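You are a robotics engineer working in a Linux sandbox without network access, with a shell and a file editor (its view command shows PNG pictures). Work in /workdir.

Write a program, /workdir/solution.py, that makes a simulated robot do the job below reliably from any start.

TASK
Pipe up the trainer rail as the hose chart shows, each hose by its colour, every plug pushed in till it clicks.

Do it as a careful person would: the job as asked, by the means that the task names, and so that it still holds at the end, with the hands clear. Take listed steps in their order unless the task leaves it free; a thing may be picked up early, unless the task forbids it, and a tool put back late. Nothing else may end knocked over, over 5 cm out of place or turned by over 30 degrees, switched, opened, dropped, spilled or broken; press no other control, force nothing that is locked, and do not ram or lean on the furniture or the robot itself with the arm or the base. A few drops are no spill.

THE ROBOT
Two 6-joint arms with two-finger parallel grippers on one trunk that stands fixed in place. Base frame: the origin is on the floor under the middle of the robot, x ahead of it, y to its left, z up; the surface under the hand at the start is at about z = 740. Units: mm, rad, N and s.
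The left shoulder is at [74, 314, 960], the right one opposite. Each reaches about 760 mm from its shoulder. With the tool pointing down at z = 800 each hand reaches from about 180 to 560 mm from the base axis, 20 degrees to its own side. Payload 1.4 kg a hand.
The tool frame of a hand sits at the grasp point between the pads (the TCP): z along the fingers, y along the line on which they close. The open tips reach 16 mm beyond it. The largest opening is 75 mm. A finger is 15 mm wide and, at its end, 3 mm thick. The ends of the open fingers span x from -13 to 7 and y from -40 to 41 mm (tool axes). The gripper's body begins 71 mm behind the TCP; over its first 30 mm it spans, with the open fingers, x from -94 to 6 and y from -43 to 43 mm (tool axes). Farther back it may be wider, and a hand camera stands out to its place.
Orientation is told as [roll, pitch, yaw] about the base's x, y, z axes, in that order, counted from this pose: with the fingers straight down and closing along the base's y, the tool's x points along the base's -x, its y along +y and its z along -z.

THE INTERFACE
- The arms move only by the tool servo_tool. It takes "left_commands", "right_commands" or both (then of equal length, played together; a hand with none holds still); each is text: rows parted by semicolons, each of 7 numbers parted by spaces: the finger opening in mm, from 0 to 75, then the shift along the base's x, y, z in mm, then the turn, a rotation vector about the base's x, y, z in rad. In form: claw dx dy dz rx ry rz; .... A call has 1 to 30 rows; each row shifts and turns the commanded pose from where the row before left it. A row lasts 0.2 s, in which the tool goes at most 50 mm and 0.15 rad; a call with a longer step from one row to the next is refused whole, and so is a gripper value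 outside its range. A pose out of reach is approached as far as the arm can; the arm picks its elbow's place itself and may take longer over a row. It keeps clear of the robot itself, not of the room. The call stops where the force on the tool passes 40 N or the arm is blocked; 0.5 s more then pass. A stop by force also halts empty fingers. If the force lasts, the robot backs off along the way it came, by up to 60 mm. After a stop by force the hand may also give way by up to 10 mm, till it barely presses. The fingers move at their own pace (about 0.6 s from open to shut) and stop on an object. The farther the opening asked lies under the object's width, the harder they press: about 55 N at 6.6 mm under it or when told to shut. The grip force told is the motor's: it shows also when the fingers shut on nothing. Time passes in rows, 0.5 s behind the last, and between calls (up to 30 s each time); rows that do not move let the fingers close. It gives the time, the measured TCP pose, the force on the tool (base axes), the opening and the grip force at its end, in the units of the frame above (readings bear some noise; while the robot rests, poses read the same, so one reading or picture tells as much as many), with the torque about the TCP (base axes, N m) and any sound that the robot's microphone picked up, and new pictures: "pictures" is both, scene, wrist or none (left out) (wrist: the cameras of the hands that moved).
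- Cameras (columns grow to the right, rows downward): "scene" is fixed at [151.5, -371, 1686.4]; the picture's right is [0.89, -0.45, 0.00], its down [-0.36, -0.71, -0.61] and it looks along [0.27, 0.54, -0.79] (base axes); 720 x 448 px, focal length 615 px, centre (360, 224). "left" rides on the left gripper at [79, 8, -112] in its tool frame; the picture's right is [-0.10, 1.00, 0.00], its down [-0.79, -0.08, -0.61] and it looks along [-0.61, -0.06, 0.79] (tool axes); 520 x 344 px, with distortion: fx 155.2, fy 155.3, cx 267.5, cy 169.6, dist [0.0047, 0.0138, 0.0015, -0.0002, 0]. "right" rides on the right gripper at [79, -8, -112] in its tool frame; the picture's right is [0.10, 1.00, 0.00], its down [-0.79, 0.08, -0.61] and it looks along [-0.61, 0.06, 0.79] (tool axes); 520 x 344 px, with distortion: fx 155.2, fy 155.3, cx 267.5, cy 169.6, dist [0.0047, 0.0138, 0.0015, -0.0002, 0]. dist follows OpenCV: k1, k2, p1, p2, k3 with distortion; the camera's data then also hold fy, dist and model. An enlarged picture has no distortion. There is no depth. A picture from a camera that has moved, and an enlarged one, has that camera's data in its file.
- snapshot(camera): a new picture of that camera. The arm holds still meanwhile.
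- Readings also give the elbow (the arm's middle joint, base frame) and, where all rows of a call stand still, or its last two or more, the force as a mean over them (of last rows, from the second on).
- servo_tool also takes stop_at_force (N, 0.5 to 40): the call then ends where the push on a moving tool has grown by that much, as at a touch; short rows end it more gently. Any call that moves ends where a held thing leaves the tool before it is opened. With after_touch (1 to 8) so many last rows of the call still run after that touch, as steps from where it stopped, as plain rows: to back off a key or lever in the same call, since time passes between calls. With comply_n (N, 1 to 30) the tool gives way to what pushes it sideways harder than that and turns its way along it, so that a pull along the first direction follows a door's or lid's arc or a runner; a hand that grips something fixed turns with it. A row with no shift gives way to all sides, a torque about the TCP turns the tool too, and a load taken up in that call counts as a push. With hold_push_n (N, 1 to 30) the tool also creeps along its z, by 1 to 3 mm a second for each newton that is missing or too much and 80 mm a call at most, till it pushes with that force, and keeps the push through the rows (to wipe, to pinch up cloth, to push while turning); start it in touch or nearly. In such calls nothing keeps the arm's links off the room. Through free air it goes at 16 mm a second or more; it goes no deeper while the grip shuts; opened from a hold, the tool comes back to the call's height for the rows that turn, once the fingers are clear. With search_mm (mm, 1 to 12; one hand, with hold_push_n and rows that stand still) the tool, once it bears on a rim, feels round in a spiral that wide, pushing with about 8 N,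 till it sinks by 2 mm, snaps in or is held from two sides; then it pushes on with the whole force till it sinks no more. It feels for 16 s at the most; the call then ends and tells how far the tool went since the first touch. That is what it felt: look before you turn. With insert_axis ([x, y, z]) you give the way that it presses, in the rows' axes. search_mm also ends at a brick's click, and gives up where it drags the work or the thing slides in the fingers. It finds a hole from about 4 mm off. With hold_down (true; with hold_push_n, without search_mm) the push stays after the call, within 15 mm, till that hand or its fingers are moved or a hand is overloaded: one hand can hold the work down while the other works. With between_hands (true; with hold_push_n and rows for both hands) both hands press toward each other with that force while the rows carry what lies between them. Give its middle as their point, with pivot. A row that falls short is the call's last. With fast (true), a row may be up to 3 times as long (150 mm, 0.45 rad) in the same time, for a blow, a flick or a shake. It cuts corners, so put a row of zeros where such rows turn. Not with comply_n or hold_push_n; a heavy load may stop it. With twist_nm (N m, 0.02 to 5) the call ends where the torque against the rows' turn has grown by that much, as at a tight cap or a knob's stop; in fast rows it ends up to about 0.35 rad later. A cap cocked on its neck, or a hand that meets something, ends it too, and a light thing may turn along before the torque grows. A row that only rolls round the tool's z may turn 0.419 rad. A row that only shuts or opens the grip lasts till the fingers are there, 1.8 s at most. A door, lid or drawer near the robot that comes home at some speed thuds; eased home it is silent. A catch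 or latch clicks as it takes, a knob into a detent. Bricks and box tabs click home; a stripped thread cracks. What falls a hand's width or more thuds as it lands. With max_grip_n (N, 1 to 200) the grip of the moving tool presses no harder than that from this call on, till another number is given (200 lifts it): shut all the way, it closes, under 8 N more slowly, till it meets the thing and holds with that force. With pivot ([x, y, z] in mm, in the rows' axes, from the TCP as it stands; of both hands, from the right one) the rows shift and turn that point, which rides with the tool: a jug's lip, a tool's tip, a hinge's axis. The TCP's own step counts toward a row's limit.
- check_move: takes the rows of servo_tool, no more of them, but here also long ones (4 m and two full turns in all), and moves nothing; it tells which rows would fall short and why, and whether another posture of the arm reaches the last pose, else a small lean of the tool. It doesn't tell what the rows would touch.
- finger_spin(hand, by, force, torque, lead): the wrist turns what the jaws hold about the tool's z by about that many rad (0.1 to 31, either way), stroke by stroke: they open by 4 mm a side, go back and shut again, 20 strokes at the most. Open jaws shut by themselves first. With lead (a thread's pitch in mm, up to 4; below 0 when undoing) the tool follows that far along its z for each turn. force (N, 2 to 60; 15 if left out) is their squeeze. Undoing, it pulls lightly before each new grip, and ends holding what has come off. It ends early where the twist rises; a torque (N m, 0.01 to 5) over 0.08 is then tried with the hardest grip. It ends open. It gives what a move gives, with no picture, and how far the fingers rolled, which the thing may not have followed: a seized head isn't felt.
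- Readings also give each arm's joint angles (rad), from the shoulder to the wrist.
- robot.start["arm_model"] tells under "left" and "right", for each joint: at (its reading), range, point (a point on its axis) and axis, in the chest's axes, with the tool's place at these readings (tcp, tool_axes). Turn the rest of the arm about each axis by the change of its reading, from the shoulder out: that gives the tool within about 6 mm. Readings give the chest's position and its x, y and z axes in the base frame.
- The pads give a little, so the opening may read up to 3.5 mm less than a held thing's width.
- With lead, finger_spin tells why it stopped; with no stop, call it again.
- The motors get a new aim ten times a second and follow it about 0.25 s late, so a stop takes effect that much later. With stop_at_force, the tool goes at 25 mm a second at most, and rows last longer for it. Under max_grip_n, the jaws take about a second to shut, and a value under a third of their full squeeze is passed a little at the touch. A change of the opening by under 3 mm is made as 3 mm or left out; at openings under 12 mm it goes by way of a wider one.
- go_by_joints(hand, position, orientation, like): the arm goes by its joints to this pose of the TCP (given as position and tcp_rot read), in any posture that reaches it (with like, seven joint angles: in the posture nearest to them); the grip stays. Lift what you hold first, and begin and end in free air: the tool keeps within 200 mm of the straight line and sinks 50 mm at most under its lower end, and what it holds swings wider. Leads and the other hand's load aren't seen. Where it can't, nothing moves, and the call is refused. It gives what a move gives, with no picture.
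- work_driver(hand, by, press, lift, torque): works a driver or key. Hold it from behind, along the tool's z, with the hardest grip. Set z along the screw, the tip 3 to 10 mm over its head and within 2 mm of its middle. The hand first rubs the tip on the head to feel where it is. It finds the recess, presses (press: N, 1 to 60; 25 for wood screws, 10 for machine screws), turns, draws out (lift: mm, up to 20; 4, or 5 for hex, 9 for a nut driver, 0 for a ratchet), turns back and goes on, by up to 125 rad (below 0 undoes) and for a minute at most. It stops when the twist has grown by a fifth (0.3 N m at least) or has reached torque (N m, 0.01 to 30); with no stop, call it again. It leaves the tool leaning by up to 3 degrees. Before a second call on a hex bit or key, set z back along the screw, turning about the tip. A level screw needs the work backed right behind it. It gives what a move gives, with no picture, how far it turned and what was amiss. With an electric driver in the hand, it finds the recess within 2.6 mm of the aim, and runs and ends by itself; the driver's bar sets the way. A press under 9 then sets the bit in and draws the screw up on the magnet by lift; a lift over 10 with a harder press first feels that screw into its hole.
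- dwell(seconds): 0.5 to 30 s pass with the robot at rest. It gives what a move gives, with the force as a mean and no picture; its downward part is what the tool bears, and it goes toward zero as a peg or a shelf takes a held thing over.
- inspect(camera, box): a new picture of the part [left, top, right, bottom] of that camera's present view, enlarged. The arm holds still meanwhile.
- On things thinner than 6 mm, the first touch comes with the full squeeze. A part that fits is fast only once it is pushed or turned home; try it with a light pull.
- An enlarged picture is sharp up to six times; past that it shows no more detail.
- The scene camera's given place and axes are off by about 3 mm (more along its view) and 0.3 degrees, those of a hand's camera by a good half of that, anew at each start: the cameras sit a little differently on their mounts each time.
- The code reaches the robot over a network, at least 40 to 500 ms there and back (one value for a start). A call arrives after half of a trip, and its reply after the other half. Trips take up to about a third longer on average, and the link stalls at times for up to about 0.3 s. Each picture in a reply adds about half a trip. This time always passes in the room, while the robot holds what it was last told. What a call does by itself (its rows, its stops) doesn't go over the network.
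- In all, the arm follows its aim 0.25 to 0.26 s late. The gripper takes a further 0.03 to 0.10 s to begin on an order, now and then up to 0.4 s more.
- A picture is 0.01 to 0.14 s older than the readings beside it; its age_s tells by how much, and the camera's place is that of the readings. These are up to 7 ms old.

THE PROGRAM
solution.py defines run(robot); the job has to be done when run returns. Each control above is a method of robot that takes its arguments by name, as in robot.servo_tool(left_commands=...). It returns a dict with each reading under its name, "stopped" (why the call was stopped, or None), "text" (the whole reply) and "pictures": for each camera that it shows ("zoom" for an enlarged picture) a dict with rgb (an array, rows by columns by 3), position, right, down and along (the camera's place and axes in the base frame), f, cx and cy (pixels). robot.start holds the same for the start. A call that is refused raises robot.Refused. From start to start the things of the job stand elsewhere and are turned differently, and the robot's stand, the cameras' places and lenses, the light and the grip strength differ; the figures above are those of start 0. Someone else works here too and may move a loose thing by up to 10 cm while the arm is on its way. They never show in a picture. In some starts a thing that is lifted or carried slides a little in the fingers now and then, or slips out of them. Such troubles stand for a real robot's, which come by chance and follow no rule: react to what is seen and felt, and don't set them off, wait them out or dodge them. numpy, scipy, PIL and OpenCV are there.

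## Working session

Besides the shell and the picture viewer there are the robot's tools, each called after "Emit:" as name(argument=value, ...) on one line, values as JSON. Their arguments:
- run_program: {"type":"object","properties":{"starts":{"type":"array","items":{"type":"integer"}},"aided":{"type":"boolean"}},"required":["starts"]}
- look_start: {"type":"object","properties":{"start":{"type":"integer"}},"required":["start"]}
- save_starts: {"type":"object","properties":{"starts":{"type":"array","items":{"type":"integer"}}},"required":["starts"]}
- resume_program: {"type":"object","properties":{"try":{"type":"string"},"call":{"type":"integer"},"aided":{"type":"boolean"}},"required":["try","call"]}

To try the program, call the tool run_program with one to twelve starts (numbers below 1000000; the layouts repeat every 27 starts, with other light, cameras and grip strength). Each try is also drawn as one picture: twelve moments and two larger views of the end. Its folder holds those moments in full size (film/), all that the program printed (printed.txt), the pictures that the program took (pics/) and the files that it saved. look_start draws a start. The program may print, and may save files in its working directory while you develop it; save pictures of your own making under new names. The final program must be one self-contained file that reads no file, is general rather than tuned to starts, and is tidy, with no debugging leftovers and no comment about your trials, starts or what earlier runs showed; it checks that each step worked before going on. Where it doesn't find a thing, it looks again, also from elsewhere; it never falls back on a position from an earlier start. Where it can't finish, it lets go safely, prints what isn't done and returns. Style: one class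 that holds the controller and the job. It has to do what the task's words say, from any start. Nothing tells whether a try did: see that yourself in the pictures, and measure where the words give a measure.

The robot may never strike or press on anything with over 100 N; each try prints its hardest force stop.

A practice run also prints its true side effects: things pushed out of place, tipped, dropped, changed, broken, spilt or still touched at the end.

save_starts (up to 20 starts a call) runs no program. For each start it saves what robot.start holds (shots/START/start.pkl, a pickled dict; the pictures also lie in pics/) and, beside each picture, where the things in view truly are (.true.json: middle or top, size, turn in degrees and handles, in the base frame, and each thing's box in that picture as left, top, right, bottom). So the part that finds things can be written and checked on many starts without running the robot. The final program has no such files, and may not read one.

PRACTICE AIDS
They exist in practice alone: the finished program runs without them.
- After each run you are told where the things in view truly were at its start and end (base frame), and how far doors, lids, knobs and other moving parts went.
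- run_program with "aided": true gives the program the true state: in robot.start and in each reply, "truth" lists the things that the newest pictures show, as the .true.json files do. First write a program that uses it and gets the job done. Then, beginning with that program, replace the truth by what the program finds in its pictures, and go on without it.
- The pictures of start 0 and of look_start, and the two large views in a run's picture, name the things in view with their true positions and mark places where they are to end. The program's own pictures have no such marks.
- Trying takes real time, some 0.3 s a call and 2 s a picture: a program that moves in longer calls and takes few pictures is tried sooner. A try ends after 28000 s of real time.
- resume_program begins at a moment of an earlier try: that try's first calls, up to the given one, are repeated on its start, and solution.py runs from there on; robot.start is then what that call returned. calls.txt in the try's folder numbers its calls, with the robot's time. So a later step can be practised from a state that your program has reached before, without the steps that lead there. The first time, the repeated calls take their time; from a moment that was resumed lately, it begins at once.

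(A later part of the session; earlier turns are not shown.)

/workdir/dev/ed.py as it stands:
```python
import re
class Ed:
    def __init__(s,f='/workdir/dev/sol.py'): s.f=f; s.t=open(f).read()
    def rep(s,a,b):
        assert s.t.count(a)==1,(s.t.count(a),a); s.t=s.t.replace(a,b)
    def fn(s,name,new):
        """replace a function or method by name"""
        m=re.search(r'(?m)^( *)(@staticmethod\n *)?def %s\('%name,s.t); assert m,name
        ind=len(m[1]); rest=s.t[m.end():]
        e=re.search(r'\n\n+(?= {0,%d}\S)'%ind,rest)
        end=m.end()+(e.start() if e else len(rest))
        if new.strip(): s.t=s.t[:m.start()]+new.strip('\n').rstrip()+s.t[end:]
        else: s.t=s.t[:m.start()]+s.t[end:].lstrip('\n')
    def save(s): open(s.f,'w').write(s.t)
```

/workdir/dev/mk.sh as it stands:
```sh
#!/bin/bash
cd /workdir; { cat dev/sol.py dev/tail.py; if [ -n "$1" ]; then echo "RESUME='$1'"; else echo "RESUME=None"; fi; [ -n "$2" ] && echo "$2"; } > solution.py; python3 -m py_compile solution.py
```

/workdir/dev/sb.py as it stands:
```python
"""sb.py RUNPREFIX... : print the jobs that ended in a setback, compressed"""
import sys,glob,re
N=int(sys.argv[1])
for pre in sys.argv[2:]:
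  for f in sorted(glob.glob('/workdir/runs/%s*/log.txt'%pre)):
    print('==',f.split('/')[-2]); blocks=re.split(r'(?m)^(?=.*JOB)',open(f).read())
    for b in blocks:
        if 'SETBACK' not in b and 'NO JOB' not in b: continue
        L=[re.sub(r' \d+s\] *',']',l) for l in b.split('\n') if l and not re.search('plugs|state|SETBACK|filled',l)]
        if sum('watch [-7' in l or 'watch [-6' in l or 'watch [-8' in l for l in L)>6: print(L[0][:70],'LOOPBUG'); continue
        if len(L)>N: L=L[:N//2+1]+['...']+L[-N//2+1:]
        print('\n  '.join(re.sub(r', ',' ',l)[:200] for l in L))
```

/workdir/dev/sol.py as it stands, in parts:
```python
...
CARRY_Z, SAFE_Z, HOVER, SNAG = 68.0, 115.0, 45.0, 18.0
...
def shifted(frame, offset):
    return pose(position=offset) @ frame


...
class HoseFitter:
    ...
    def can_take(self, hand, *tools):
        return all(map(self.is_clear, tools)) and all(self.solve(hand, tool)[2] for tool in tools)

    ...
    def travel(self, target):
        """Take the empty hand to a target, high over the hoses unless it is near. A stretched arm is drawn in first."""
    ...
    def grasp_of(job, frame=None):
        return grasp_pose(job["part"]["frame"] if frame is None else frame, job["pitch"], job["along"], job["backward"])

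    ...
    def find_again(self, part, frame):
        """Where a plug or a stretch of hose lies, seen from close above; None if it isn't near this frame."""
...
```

```bash
cd /workdir; awk '/JOB red \(-105 47/{f=1} f' runs/039_start152/log.txt | head -30 | cut -c1-200; cd dev; python3 vw.py 039_start152 calls 441 445 448 457 468 475
```

```text
[438 651s] JOB red (-105 47 6 a75) left P 0.5 along 0  -> 0 cost 0 cpu 0.1
[449 662s]   pick False reg 50/50 d0.6 gap 26.9 tool (-111 40 62 a-110) pad None
[451 665s]   SETBACK
[451 665s] --- state 32
[455 670s] plugs red[-98, 46](-105 46 6 a71) missing 0
[455 670s] JOB red (-105 46 6 a71) left P 0.62 along -4  -> 0 cost 27 cpu 0.1
[458 674s]   pick False reg 51/54 d0.7 gap 26.9 tool (-107 35 61 a-109) pad None
[460 678s]   SETBACK
[460 678s] --- state 34
[465 685s] plugs red[-100, 46](-105 46 6 a71) missing 0
[465 685s] JOB red (-105 46 6 a71) left P 0.38 along 0  -> 0 cost 53 cpu 0.3
[470 693s]   pick True reg 51/51 d0.5 gap 14.3 tool (-110 41 18 a-110) pad [0.2, 0.0, -0.7]
[475 700s]   watch [-16.5, 0.6, 0.7] share 0.67 reg 139/143 d0.9 pad [-1.0, 0.2, -2.1] P 0.33 trim [0.0, 0.0, 0.0]
[478 702s]   watch [-6.0, -0.5, -1.3] share 0.72 reg 122/126 d0.2 pad [-1.1, -0.5, -2.2] P 0.33 trim [0.0, 0.0, 0.0]
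[481 705s]   watch [-1.8, -0.8, -6.4] share 0.60 reg 121/124 d0.5 pad [-0.4, -1.1, -1.5] P 0.38 trim [0.0, 0.3, 0.9]
[482 709s]   servo peck lag [-8.0, -2.0, -5.0] F [-2.1, -0.1, 0.4] []
[484 709s]   watch [-1.9, -1.5, -3.4] share 0.55 reg 121/122 d0.5 pad [-0.5, 0.4, -1.7] P 0.40 trim [0.0, 0.9, 3.0]
[487 712s]   watch [6.4, 0.1, 0.8] share 0.58 reg 102/103 d0.2 pad [-0.6, 0.4, -1.8] P 0.40 trim [0.0, 1.9, 5.1]
[488 717s]   servo push lag [1.0, -2.0, -4.0] F [3.0, -0.7, 0.7] ['heard: snap']
[488 717s]   push (21, -4, 0) True tip [13.4, 0.5, 1.3]
[494 723s]   depth 0 14.6 share 0.90 reg 132/132 d0.4
[497 724s]   depth 0 14.6 share 0.88 reg 139/139 d0.1
[501 728s]   depth 1 15.2 share 0.96 reg 198/198 d0.4
[504 731s]   depth 2 14.7 share 0.60 reg 224/227 d0.2
[507 733s]   depth 3 14.8 share 0.98 reg 233/236 d0.2
[510 735s]   depth 4 14.9 share 0.95 reg 240/243 d0.5
[513 738s]   depth 5 15.2 share 0.94 reg 233/237 d0.2
[518 747s]   depth 6 14.9 share 1.00 reg 198/199 d1.0
[521 750s]   depth 7 14.9 share 0.87 reg 190/197 d0.2
[524 752s]   depth 8 15.1 share 0.93 reg 159/166 d0.4
```

View /workdir/dev/m.png

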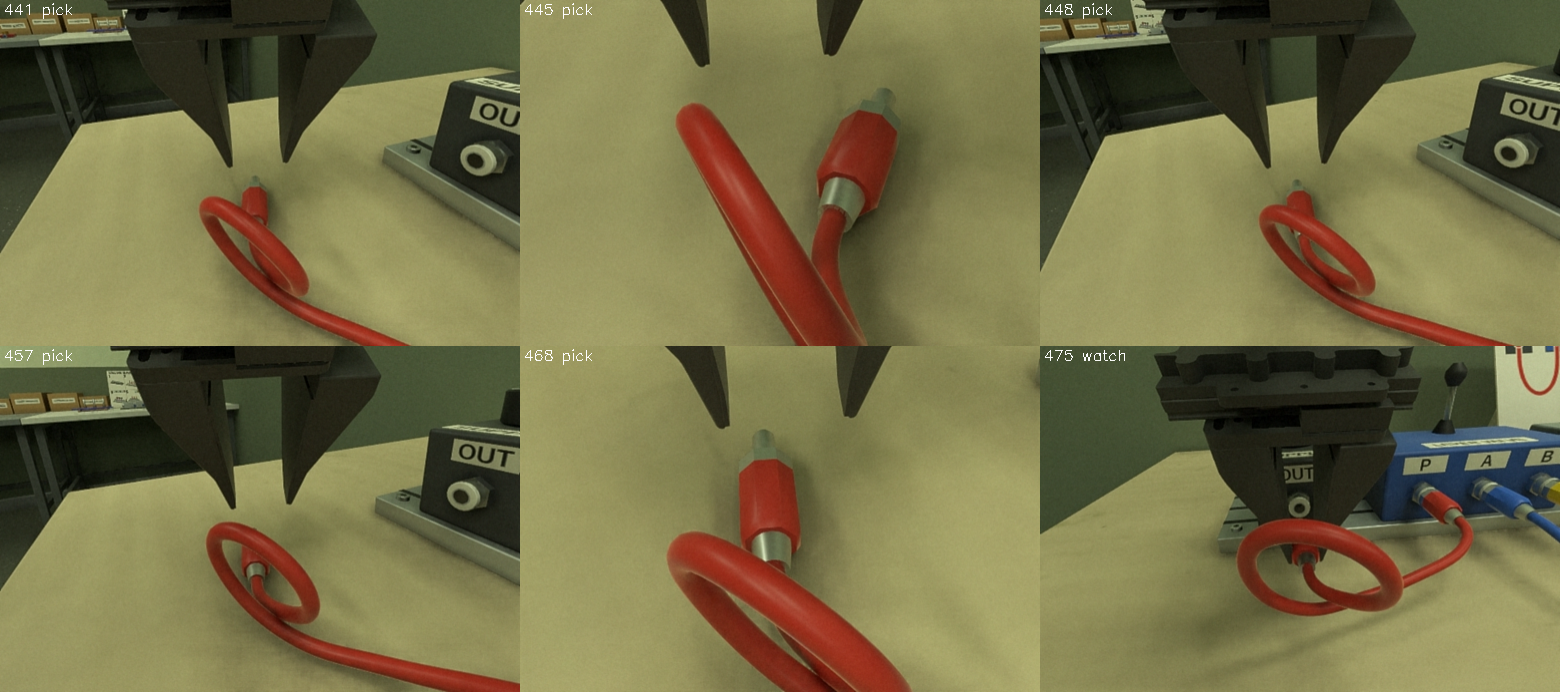

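```bash
cd /workdir/dev; cp sol.py sol_v7.py; python3 - <<'E'
from ed import Ed
e=Ed()
e.rep('''    def take(self, colour, frame):''','''    def sight(self, job, frame):
        """Hover over the job's part and find it there, looking from either side too if something hides it."""
        hover = shifted(self.grasp_of(job, frame), Z * HOVER)
        sides = [shifted(hover, 15 * Z + aside * frame[:3, 1]) for aside in (30, -30)]
        for stand in [hover] + [side for side in sides if self.can_take(self.hand, side)]:
            if not self.travel(stand):
                break
            found = self.find_again(job["part"], frame)
            if found is not None and (stand is hover or self.travel(hover)):
                return found
        return None

    def take(self, colour, frame):''')
e.rep('''            found = self.find_again(part, frame) if self.travel(shifted(self.grasp_of(job, frame), Z * HOVER)) else None
''','''            found = self.sight(job, frame)
''')
e.save()
E
./mk.sh "" ""; grep -h "carry FAILED" ../runs/0[23]*/log.txt | awk '{print $NF}' | sort -n | uniq -c; grep -h "heard" ../runs/0[23]*/log.txt | grep -o "heard: [a-z ,]*" | sort | uniq -c
```

```text
      1 0.0
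      1 3.2
      2 3.9
      1 4.3
      2 13.9
      2 14.0
      1 14.1
      2 14.2
      1 14.4
      1 14.5
     13 heard: pop
    865 heard: snap
      3 heard: thud
```

Emit:
run_program(starts=[179,206,233,260,168,177])

```text
start 179: the program ran to its end; ended at 824 s after 497 calls; force stops 1, the hardest at 40 N; side effects: none; picture: runs/040_start179/film.png
truly, at the start (base frame, mm): red hose middle [427.0, -116.0, 762.0]; red hose plug middle [472.0, -72.0, 748.0], turned -73.0 degrees; red hose plug middle [506.0, -183.0, 748.0], turned -73.0 degrees; blue hose middle [414.0, 388.0, 744.0]; blue hose plug middle [524.0, 407.0, 748.0], turned -112.0 degrees; blue hose plug middle [481.0, 299.0, 748.0], turned -112.0 degrees; yellow hose middle [343.0, 184.0, 744.0]; yellow hose plug middle [454.0, 192.0, 748.0], turned -117.0 degrees; yellow hose plug middle [401.0, 89.0, 748.0], turned -117.0 degrees; green hose middle [373.0, -343.0, 744.0]; green hose plug middle [483.0, -324.0, 748.0], turned -112.0 degrees; green hose plug middle [440.0, -432.0, 748.0], turned -112.0 degrees; black hose middle [342.0, -10.0, 744.0]; black hose plug middle [453.0, 1.0, 748.0], turned -116.0 degrees; black hose plug middle [403.0, -104.0, 748.0], turned -116.0 degrees
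truly, at the end (base frame, mm): red hose middle [473.0, 311.0, 792.0]; red hose plug middle [531.0, 330.0, 782.0], turned -90.0 degrees; red hose plug middle [531.0, 230.0, 782.0], turned -90.0 degrees; blue hose middle [438.0, 114.0, 767.0]; blue hose plug middle [531.0, 180.0, 782.0], turned -90.0 degrees; blue hose plug middle [531.0, 50.0, 782.0], turned -90.0 degrees; yellow hose middle [448.0, 30.0, 766.0]; yellow hose plug middle [531.0, 130.0, 782.0], turned -90.0 degrees; yellow hose plug middle [531.0, -70.0, 782.0], turned -90.0 degrees; green hose middle [447.0, -100.0, 769.0]; green hose plug middle [531.0, 0.0, 782.0], turned -90.0 degrees; green hose plug middle [531.0, -200.0, 782.0], turned -90.0 degrees; black hose middle [446.0, -220.0, 771.0]; black hose plug middle [531.0, -120.0, 782.0], turned -90.0 degrees; black hose plug middle [531.0, -320.0, 782.0], turned -90.0 degrees
[497 824s] filled 10 setbacks 1 shifts 5 sounds snapsnapsnapsnapsnapsnapsnapsnapsnapsnap cpu 39

start 206: the program ran to its end; ended at 782 s after 517 calls; force stops 0; side effects: none; picture: runs/040_start206/film.png
truly, at the start (base frame, mm): red hose middle [427.0, -116.0, 762.0]; red hose plug middle [472.0, -72.0, 748.0], turned -73.0 degrees; red hose plug middle [506.0, -183.0, 748.0], turned -73.0 degrees; blue hose middle [414.0, 388.0, 744.0]; blue hose plug middle [524.0, 407.0, 748.0], turned -112.0 degrees; blue hose plug middle [481.0, 299.0, 748.0], turned -112.0 degrees; yellow hose middle [343.0, 184.0, 744.0]; yellow hose plug middle [454.0, 192.0, 748.0], turned -117.0 degrees; yellow hose plug middle [401.0, 89.0, 748.0], turned -117.0 degrees; green hose middle [373.0, -343.0, 744.0]; green hose plug middle [483.0, -324.0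, 748.0], turned -112.0 degrees; green hose plug middle [440.0, -432.0, 748.0], turned -112.0 degrees; black hose middle [342.0, -10.0, 744.0]; black hose plug middle [453.0, 1.0, 748.0], turned -116.0 degrees; black hose plug middle [403.0, -104.0, 748.0], turned -116.0 degrees
truly, at the end (base frame, mm): red hose middle [473.0, 310.0, 793.0]; red hose plug middle [531.0, 330.0, 782.0], turned -90.0 degrees; red hose plug middle [531.0, 230.0, 782.0], turned -90.0 degrees; blue hose middle [438.0, 114.0, 767.0]; blue hose plug middle [531.0, 180.0, 782.0], turned -90.0 degrees; blue hose plug middle [531.0, 50.0, 782.0], turned -90.0 degrees; yellow hose middle [448.0, 30.0, 767.0]; yellow hose plug middle [531.0, 130.0, 782.0], turned -90.0 degrees; yellow hose plug middle [531.0, -70.0, 782.0], turned -90.0 degrees; green hose middle [447.0, -100.0, 769.0]; green hose plug middle [531.0, 0.0, 782.0], turned -90.0 degrees; green hose plug middle [531.0, -200.0, 782.0], turned -90.0 degrees; black hose middle [446.0, -220.0, 771.0]; black hose plug middle [531.0, -120.0, 782.0], turned -90.0 degrees; black hose plug middle [531.0, -320.0, 782.0], turned -90.0 degrees
[517 782s] filled 10 setbacks 0 shifts 5 sounds snapsnapsnapsnapsnapsnapsnapsnapsnapsnap cpu 38

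start 233: the program ran to its end; ended at 741 s after 509 calls; force stops 0; side effects: none; picture: runs/040_start233/film.png
truly, at the start (base frame, mm): red hose middle [427.0, -116.0, 762.0]; red hose plug middle [472.0, -72.0, 748.0], turned -73.0 degrees; red hose plug middle [506.0, -182.0, 748.0], turned -73.0 degrees; blue hose middle [414.0, 388.0, 744.0]; blue hose plug middle [524.0, 407.0, 748.0], turned -112.0 degrees; blue hose plug middle [481.0, 299.0, 748.0], turned -112.0 degrees; yellow hose middle [343.0, 184.0, 744.0]; yellow hose plug middle [454.0, 192.0, 748.0], turned -117.0 degrees; yellow hose plug middle [401.0, 89.0, 748.0], turned -117.0 degrees; green hose middle [373.0, -342.0, 744.0]; green hose plug middle [483.0, -324.0, 748.0], turned -112.0 degrees; green hose plug middle [440.0, -432.0, 748.0], turned -112.0 degrees; black hose middle [342.0, -10.0, 744.0]; black hose plug middle [453.0, 1.0, 748.0], turned -116.0 degrees; black hose plug middle [403.0, -103.0, 748.0], turned -116.0 degrees
truly, at the end (base frame, mm): red hose middle [473.0, 311.0, 793.0]; red hose plug middle [531.0, 330.0, 782.0], turned -90.0 degrees; red hose plug middle [531.0, 230.0, 782.0], turned -90.0 degrees; blue hose middle [438.0, 114.0, 767.0]; blue hose plug middle [531.0, 180.0, 782.0], turned -90.0 degrees; blue hose plug middle [531.0, 50.0, 782.0], turned -90.0 degrees; yellow hose middle [447.0, 30.0, 767.0]; yellow hose plug middle [531.0, 130.0, 782.0], turned -90.0 degrees; yellow hose plug middle [531.0, -70.0, 782.0], turned -90.0 degrees; green hose middle [447.0, -100.0, 769.0]; green hose plug middle [531.0, 0.0, 782.0], turned -90.0 degrees; green hose plug middle [531.0, -200.0, 782.0], turned -90.0 degrees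; black hose middle [446.0, -219.0, 771.0]; black hose plug middle [531.0, -120.0, 782.0], turned -90.0 degrees; black hose plug middle [531.0, -320.0, 782.0], turned -90.0 degrees
[509 741s] filled 10 setbacks 0 shifts 5 sounds snapsnapsnapsnapsnapsnapsnapsnapsnapsnap cpu 37

start 260: the program ran to its end; ended at 888 s after 516 calls; force stops 1, the hardest at 40 N; side effects: none; picture: runs/040_start260/film.png
truly, at the start (base frame, mm): red hose middle [427.0, -116.0, 762.0]; red hose plug middle [472.0, -72.0, 748.0], turned -73.0 degrees; red hose plug middle [506.0, -183.0, 748.0], turned -73.0 degrees; blue hose middle [414.0, 388.0, 744.0]; blue hose plug middle [524.0, 407.0, 748.0], turned -112.0 degrees; blue hose plug middle [481.0, 299.0, 748.0], turned -112.0 degrees; yellow hose middle [343.0, 184.0, 744.0]; yellow hose plug middle [454.0, 192.0, 748.0], turned -117.0 degrees; yellow hose plug middle [401.0, 89.0, 748.0], turned -117.0 degrees; green hose middle [373.0, -343.0, 744.0]; green hose plug middle [483.0, -324.0, 748.0], turned -112.0 degrees; green hose plug middle [440.0, -432.0, 748.0], turned -112.0 degrees; black hose middle [342.0, -10.0, 744.0]; black hose plug middle [453.0, 1.0, 748.0], turned -116.0 degrees; black hose plug middle [403.0, -104.0, 748.0], turned -116.0 degrees
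truly, at the end (base frame, mm): red hose middle [473.0, 310.0, 792.0]; red hose plug middle [531.0, 330.0, 782.0], turned -90.0 degrees; red hose plug middle [531.0, 230.0, 782.0], turned -90.0 degrees; blue hose middle [438.0, 115.0, 767.0]; blue hose plug middle [531.0, 180.0, 782.0], turned -90.0 degrees; blue hose plug middle [531.0, 50.0, 782.0], turned -90.0 degrees; yellow hose middle [448.0, 30.0, 766.0]; yellow hose plug middle [531.0, 130.0, 782.0], turned -90.0 degrees; yellow hose plug middle [531.0, -70.0, 782.0], turned -90.0 degrees; green hose middle [447.0, -100.0, 769.0]; green hose plug middle [531.0, 0.0, 782.0], turned -90.0 degrees; green hose plug middle [531.0, -200.0, 782.0], turned -90.0 degrees; black hose middle [446.0, -220.0, 771.0]; black hose plug middle [531.0, -120.0, 782.0], turned -90.0 degrees; black hose plug middle [531.0, -320.0, 782.0], turned -90.0 degrees
[516 888s] filled 10 setbacks 1 shifts 5 sounds snapsnapsnapsnapsnapsnapsnapsnapsnapsnap cpu 39

start 168: the program ran to its end; ended at 701 s after 451 calls; force stops 0; side effects: none; picture: runs/040_start168/film.png
truly, at the start (base frame, mm): red hose middle [411.0, 14.0, 744.0]; red hose plug middle [522.0, 53.0, 748.0], turned -106.0 degrees; red hose plug middle [489.0, -58.0, 748.0], turned -106.0 degrees; blue hose middle [322.0, 375.0, 746.0]; blue hose plug middle [374.0, 479.0, 748.0], turned -55.0 degrees; blue hose plug middle [432.0, 370.0, 748.0], turned -60.0 degrees; yellow hose middle [417.0, 351.0, 744.0]; yellow hose plug middle [528.0, 357.0, 748.0], turned -118.0 degrees; yellow hose plug middle [475.0, 254.0, 748.0], turned -118.0 degrees; green hose middle [384.0, -310.0, 744.0]; green hose plug middle [456.0, -224.0, 748.0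], turned -71.0 degrees; green hose plug middle [493.0, -334.0, 748.0], turned -71.0 degrees; black hose middle [301.0, 22.0, 743.0]; black hose plug middle [403.0, 69.0, 748.0], turned -96.0 degrees; black hose plug middle [390.0, -46.0, 748.0], turned -96.0 degrees
truly, at the end (base frame, mm): red hose middle [437.0, 369.0, 765.0]; red hose plug middle [531.0, 430.0, 782.0], turned -90.0 degrees; red hose plug middle [531.0, 330.0, 782.0], turned -90.0 degrees; blue hose middle [438.0, 215.0, 769.0]; blue hose plug middle [531.0, 280.0, 782.0], turned -90.0 degrees; blue hose plug middle [531.0, 150.0, 782.0], turned -90.0 degrees; yellow hose middle [447.0, 130.0, 769.0]; yellow hose plug middle [531.0, 230.0, 782.0], turned -90.0 degrees; yellow hose plug middle [531.0, 30.0, 782.0], turned -90.0 degrees; green hose middle [447.0, 0.0, 767.0]; green hose plug middle [531.0, 100.0, 782.0], turned -90.0 degrees; green hose plug middle [531.0, -100.0, 782.0], turned -90.0 degrees; black hose middle [446.0, -119.0, 775.0]; black hose plug middle [531.0, -220.0, 781.0], turned 90.0 degrees; black hose plug middle [531.0, -20.0, 782.0], turned 89.0 degrees
[451 701s] filled 10 setbacks 0 shifts 3 sounds snapsnapsnapsnapsnapsnapsnapsnapsnapsnap cpu 35

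start 177: the program ran to its end; ended at 919 s after 609 calls; force stops 0; side effects: none; picture: runs/040_start177/film.png
truly, at the start (base frame, mm): red hose middle [346.0, -48.0, 744.0]; red hose plug middle [450.0, -9.0, 748.0], turned -99.0 degrees; red hose plug middle [431.0, -120.0, 748.0], turned -102.0 degrees; blue hose middle [366.0, 312.0, 744.0]; blue hose plug middle [459.0, 374.0, 748.0], turned -88.0 degrees; blue hose plug middle [463.0, 258.0, 748.0], turned -88.0 degrees; yellow hose middle [294.0, 108.0, 741.0]; yellow hose plug middle [416.0, 154.0, 748.0], turned -91.0 degrees; yellow hose plug middle [349.0, 11.0, 753.0], turned -115.0 degrees; green hose middle [388.0, -277.0, 746.0]; green hose plug middle [477.0, -208.0, 748.0], turned -82.0 degrees; green hose plug middle [488.0, -323.0, 748.0], turned -83.0 degrees; black hose middle [414.0, -218.0, 744.0]; black hose plug middle [512.0, -163.0, 748.0], turned -91.0 degrees; black hose plug middle [507.0, -279.0, 748.0], turned -92.0 degrees
truly, at the end (base frame, mm): red hose middle [440.0, 227.0, 773.0]; red hose plug middle [530.0, 180.0, 782.0], turned -90.0 degrees; red hose plug middle [531.0, 280.0, 782.0], turned -91.0 degrees; blue hose middle [437.0, 65.0, 768.0]; blue hose plug middle [531.0, 130.0, 782.0], turned -90.0 degrees; blue hose plug middle [531.0, 0.0, 782.0], turned -91.0 degrees; yellow hose middle [446.0, -20.0, 770.0]; yellow hose plug middle [531.0, 80.0, 782.0], turned -90.0 degrees; yellow hose plug middle [531.0, -120.0, 782.0], turned -90.0 degrees; green hose middle [447.0, -151.0, 769.0]; green hose plug middle [531.0, -50.0, 782.0], turned -90.0 degrees; green hose plug middle [531.0, -250.0, 782.0], turned -90.0 degrees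; black hose middle [447.0, -270.0, 766.0]; black hose plug middle [531.0, -170.0, 782.0], turned -90.0 degrees; black hose plug middle [531.0, -370.0, 782.0], turned -90.0 degrees
[609 919s] filled 10 setbacks 2 shifts 13 sounds snapsnapsnapsnapsnapsnapsnapsnapsnapsnap cpu 42
```

```bash
cd /workdir; python3 dev/sb.py 10 040 | cut -c1-260; grep -n "JOB\|plugs\|SETB" runs/040_start177/log.txt | cut -c1-230 | tail -48; grep -l "carry FAILED gap 0.0" runs/*/log.txt; grep -l "heard: pop" runs/*/log.txt
```

```text
== 040_start168
== 040_start177
[384]JOB red (-152 -138 8 a-109) left P 0.15 along r160  -> (-135 -165 8 a69) cost 86 cpu 0.2
  [392]pick True reg FAIL 0/0 d0.0 gap 4.0 tool (-161 -132 18 a67) pad [-0.4 -0.0 -0.7]
  [394]servo carry lag [0.0 0.0 0.0] F [-0.2 0.0 -0.3] ['left hand out of reach approached as far as the arm can: row 6 (row 6: joint 6 at its end (1 is at the shoulder); short by 1.0 mm and 0.087 rad)'
  [395]carry FAILED gap 4.0
[499]JOB red (-170 -117 8 a-105) left P 0.15 along r160  -> (-135 -165 8 a69) cost 156 cpu 0.2
  [507]pick True reg FAIL 0/0 d0.0 gap 4.6 tool (-168 -115 18 a55) pad [-0.9 0.0 -0.6]
  [509]servo carry lag [0.0 0.0 0.0] F [-0.7 0.4 0.1] ['left hand out of reach approached as far as the arm can: row 4 (row 4: joint 6 at its end (1 is at the shoulder); short by 2.0 mm and 0.105 rad)']
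  [510]carry FAILED gap 4.6
== 040_start179
[159]JOB yellow (-146 -238 8 a-27) left P 0.72 along 0  -> 6 cost 7 cpu 0.5
  [163]servo pick lag [0.0 0.0 0.0] F [-0.8 -0.2 2.1] ['stopped in row 9 (left hand): the force on the tool passed its limit at 40 N (the readings are from after the stop); the commanded pose is now the
  [163]pick False reg 231/243 d0.6 gap 27.4 tool (-155 -237 18 a153) pad None
== 040_start206
== 040_start233
== 040_start260
[162]JOB yellow (-146 -238 8 a-27) left P 0.72 along 0  -> 6 cost 7 cpu 0.5
  [167]servo pick lag [0.0 0.0 0.0] F [-0.6 0.2 -0.3] ['stopped in row 8 (left hand): the force on the tool passed its limit at 40 N (the readings are from after the stop); the commanded pose is now the
  [167]pick False reg 230/244 d0.8 gap 26.8 tool (-155 -233 18 a153) pad None
10:[46 59s] plugs red[-399, -273](-116 -399 7 a-12)(-97 -288 7 a-8)<yel blu[-26, 94](-87 94 6 a3)(-82 -23 5 a2) yel[-266, -118](-198 -266 12 a-23)(-132 -126 8 a-1) gre[-614, -488](-58 -605 6 a9)(-70 -488 6 a8) bla[-559, -441](-38 
11:[46 59s] JOB yellow (-132 -126 8 a-1) left P 0.5 along 0  -> slot -180 yaw 0.0 cost 14 cpu 0.2
14:[63 94s] plugs red[-399, -267](-116 -399 7 a-12)(-98 -286 7 a-14) blu[-26, 94](-83 -22 6 a2)(-87 94 6 a3) yel[-242, -128](-112 -230 9 a12)(-96 -130 8 a0) gre[-614, -488](-58 -605 6 a9)(-70 -488 6 a8) bla[-559, -441](-38 -559 6 
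15:[63 94s] JOB red (-98 -286 7 a-14) left P 0.5 along 0  -> slot 160 yaw 0.0 cost 17 cpu 0.5
19:[87 144s] plugs red[77, 213](-95 213 7 a1)(-88 77 7 a-7) blu[-26, 93](-83 -22 6 a2)(-88 92 8 a1)<red yel[-241, -128](-112 -230 9 a12)(-96 -130 8 a0) gre[-614, -488](-58 -605 6 a9)(-70 -488 6 a8) bla[-559, -441](-38 -559 6 a-2)(
20:[87 144s] JOB green (-205 -558 8 a-91) right P 0.15 along r160 back -> slot -350 yaw 1.6 cost 1 cpu 0.2
23:[107 182s] plugs red[77, 213](-95 213 7 a1)(-88 77 7 a-7) blu[-26, 93](-83 -22 6 a2)(-88 92 8 a1)<red yel[-241, -128](-112 -231 9 a12)(-96 -130 8 a0) gre[-402, -285](-83 -374 6 a22)(-99 -288 7 a-6) bla[-559, -441](-39 -559 6 a-
24:[107 182s] JOB black (-39 -559 6 a-3) right P 0.5 along 0  -> 9 cost 0 cpu 0.5
33:[137 222s] plugs red[77, 213](-95 213 7 a1)(-88 77 7 a-7) blu[-26, 93](-83 -22 6 a2)(-88 92 8 a1)<red yel[-241, -128](-112 -231 9 a12)(-96 -130 8 a0) gre[-402, -285](-83 -374 6 a22)(-99 -288 7 a-6) bla[-623, -462](-42 -462 7 a3
34:[137 222s] JOB black (-42 -462 7 a31) right P 0.5 along 0  -> 7 cost 0 cpu 0.1
43:[166 259s] plugs red[77, 213](-95 213 7 a1)(-88 77 7 a-7) blu[-26, 93](-83 -22 6 a2)(-88 92 8 a1)<red yel[-241, -128](-112 -231 9 a12)(-96 -130 8 a0) gre[-402, -285](-83 -374 6 a22)(-99 -288 7 a-6) missing 0
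44:[166 259s] JOB green (-83 -374 6 a22) right P 0.5 along 0  -> 8 cost 0 cpu 0.5
54:[197 298s] plugs red[77, 213](-95 213 7 a1)(-88 77 7 a-7) blu[-26, 93](-83 -22 6 a2)(-88 92 8 a1)<red yel[-241, -128](-112 -231 9 a12)(-96 -130 8 a0) gre[-509, -324](-101 -324 5 a50) missing 0
55:[197 298s] JOB green (-101 -324 5 a50) right P 0.5 along 0  -> 5 cost 0 cpu 0.1
64:[225 335s] plugs red[77, 213](-95 213 7 a1)(-88 77 7 a-7) blu[-26, 93](-83 -22 6 a2)(-88 92 8 a1)<red yel[-242, -128](-112 -231 9 a12)(-96 -130 8 a0) missing 0
65:[225 335s] JOB yellow (-112 -231 9 a12) right P 0.5 along 0  -> 6 cost 5 cpu 0.5
75:[257 380s] plugs red[77, 213](-95 213 7 a1)(-88 77 7 a-7) blu[-26, 93](-88 92 8 a1)(-82 -23 6 a2)<red yel[-380, -190](-109 -190 8 a59) missing 0
76:[257 380s] JOB yellow (-109 -190 8 a59) left P 0.5 along 0  -> 3 cost 0 cpu 0.1
85:[286 421s] plugs red[77, 213](-95 213 7 a1)(-88 77 7 a-7) blu[-26, 93](-83 -21 6 a2)(-88 92 8 a1)<red missing 0
86:[286 421s] JOB blue (-83 -21 6 a2) left P 0.62 along 0  -> 4 cost 4 cpu 0.5
95:[320 470s] plugs red[-60, 187](-102 187 6 a47)(-68 -60 6 a-21) blu[-231, -19](-116 -19 7 a78)<red missing 0
96:[320 470s] JOB blue (-116 -19 7 a78) left P 0.5 along 0  -> 2 cost 10 cpu 0.1
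105:[352 513s] plugs red[-154, 187](-109 37 6 a58)(-102 187 6 a47) missing 0
106:[352 513s] JOB red (-109 37 6 a58) left P 0.5 along 0  -> 1 cost 0 cpu 0.5
115:[384 555s] plugs red[-200, -104](-24 -177 7 a19) missing 0
116:[384 555s] JOB red (-152 -138 8 a-109) left P 0.15 along r160  -> (-135 -165 8 a69) cost 86 cpu 0.2
120:[397 576s]   SETBACK
122:[401 583s] plugs red[-210, -103](-46 -208 8 a6)<yel missing 0
123:[401 583s] JOB red (-166 -161 8 a-89) left P 0.15 along r130  -> (-149 -141 8 a69) cost 103 cpu 0.2
126:[415 611s] plugs red[-202, -78](-63 -202 7 a-21) missing 0
127:[415 611s] JOB red (-179 -123 8 a-82) left P 0.15 along r130  -> (-149 -123 8 a69) cost 98 cpu 0.2
130:[433 644s] plugs red[-212, -83](-60 -212 7 a-25) missing 0
131:[433 644s] JOB red (-176 -130 8 a-78) left P 0.15 along r130  -> (-149 -130 8 a69) cost 108 cpu 0.2
134:[449 673s] plugs red[-207, -84](-55 -207 6 a-24) missing 0
135:[449 673s] JOB red (-178 -117 8 a-90) left P 0.15 along r145  -> (-155 -150 8 a69) cost 122 cpu 0.2
138:[465 704s] plugs red[-214, -84](-57 -214 6 a-30) missing 0
139:[465 704s] JOB red (-176 -113 8 a-85) left P 0.15 along r145  -> (-155 -147 8 a69) cost 132 cpu 0.2
142:[483 736s] plugs red[-206, -86](-46 -206 7 a-26) missing 0
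143:[483 736s] JOB red (-173 -117 8 a-77) left P 0.15 along r145  -> (-155 -150 8 a69) cost 142 cpu 0.2
149:[499 767s] plugs red[-216, -98](-37 -216 6 a-28)<yel missing 0
150:[499 767s] JOB red (-170 -117 8 a-105) left P 0.15 along r160  -> (-135 -165 8 a69) cost 156 cpu 0.2
154:[512 787s]   SETBACK
156:[517 796s] plugs red[-217, -100](-48 -217 7 a-16)<yel missing 0
157:[517 796s] JOB red (-120 -197 8 a-20) left P 0.15 along r55  -> (-170 -17 8 a0) cost 170 cpu 0.3
161:[537 825s] plugs red[-164, -25](-125 -25 7 a116) missing 0
162:[537 825s] JOB red (-125 -25 7 a116) left P 0.5 along 0 back -> (-70 -5 8 a80) cost 140 cpu 0.6
165:[553 852s] plugs red[-156, -16](-68 -16 7 a81) missing 0
166:[553 852s] JOB red (-68 -16 7 a81) left P 0.5 along 0  -> 0 cost 3 cpu 0.1
runs/028_start44/log.txt
runs/023_start11/log.txt
runs/024_start11/log.txt
```

```bash
cd /workdir/dev; python3 vw.py 040_start177 map 20 22 24 26 28 30 32 40 42 44; grep -h "JOB" ../runs/039*/log.txt ../runs/040*/log.txt | grep -c "P 0.72"; ls ../runs/040_start179; grep -h -o "passed its limit at [0-9]* N" ../runs/*/log.txt | sort | uniq -c
```

```text
6
calls.txt
film
film.png
log.txt
pics
printed.txt
solution.py
views.pkl
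     11 passed its limit at 40 N
```

View /workdir/dev/m.png

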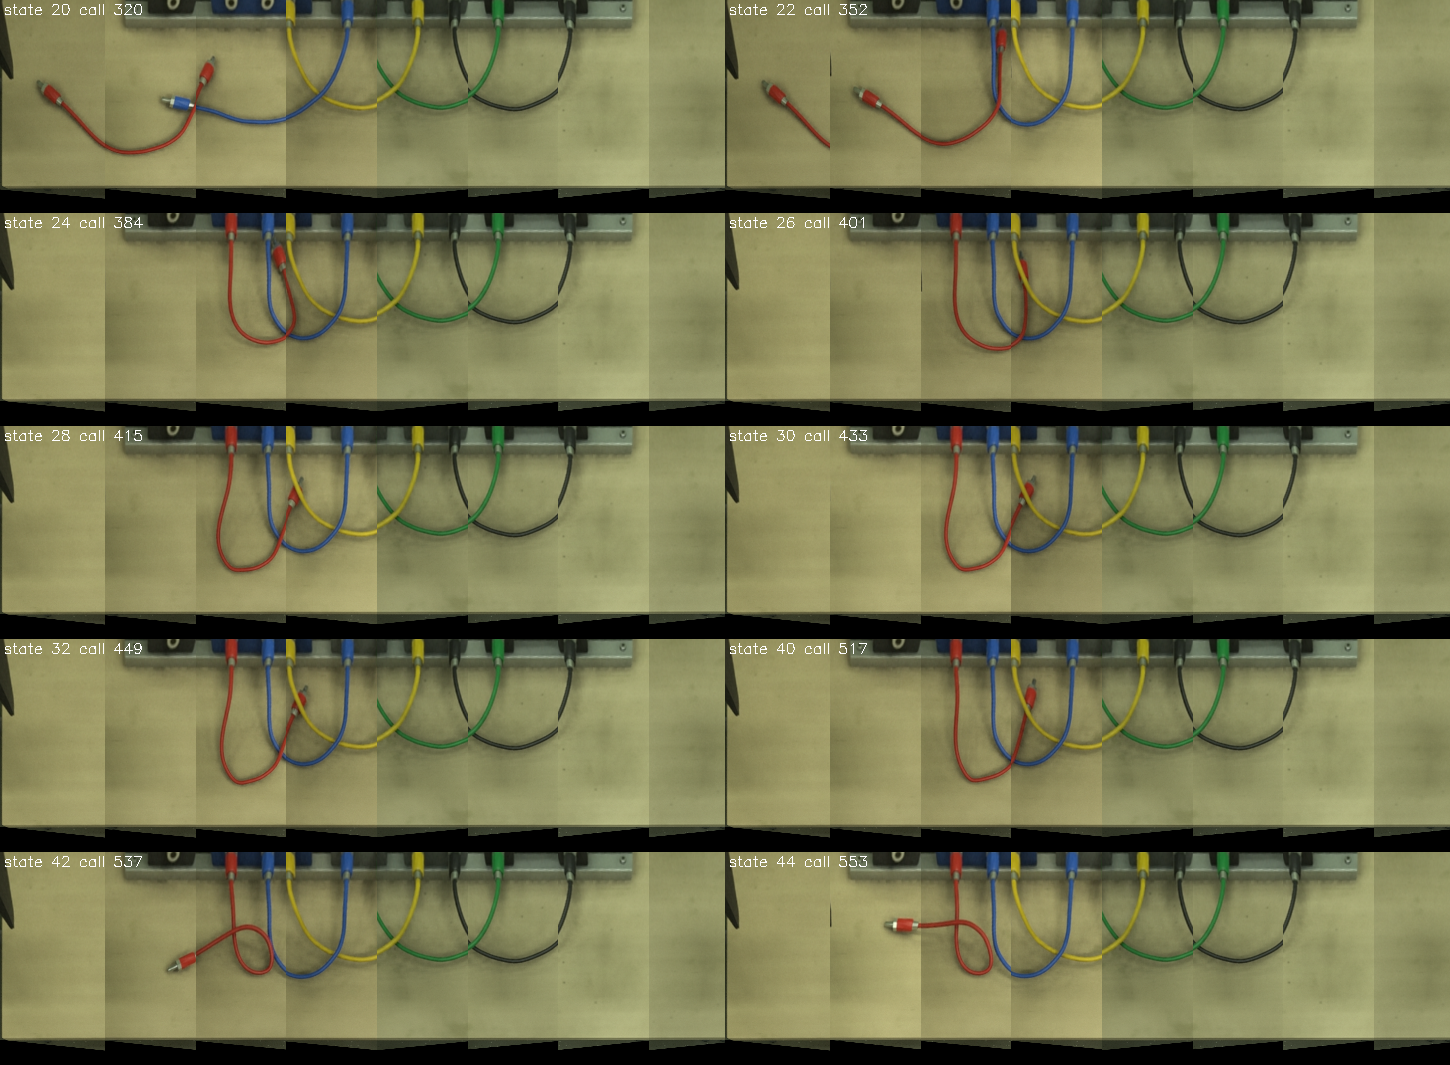

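```bash
cd /workdir; ls dev runs | head -100; wc -l dev/sol.py
```

```text
dev:
__pycache__
an1.py
an10.pkl
an10.py
an2.py
an3.py
an4.py
an5.py
an6.py
an7.py
an8.py
an9.py
ba1.pkl
ba1.py
ba2.py
ba3.py
blk1.py
blk2.py
cal1.pkl
cal1.py
cal2.py
core0.py
cs1.py
det1.py
devtail.py
e1.py
e2.py
e3.py
e4.py
e5.py
ed.py
exp1.py
exp10.py
exp11.py
exp2.py
exp3.py
exp4.py
exp5.py
exp6.py
exp7.py
exp8.py
exp9.py
extra71.py
geo.py
k1.py
lag1.py
lay1.py
m.png
m1.png
m2.png
mk.sh
mont.py
off.py
pc1.py
pc2.py
pl.py
pl_new.txt
pl_old.txt
plug0.py
rails.pkl
rails.py
rect.py
rv.py
sb.py
sheet0.png
sheet1.png
sheet2.png
sheet3.png
sheet4.png
sl.py
sol.py
sol_head_old.py
sol_v1.py
sol_v2.py
sol_v3.py
sol_v4.py
sol_v5.py
sol_v6.py
sol_v7.py
st.py
sv1.py
t1.py
t2.py
t3.py
tail.py
trk.py
vw.py
x1.py
x2.py

runs:
003_start4
004_start4
005_start31
005_start58
006_start4
007_start4
008_start4
009_start4
1544 dev/sol.py
```

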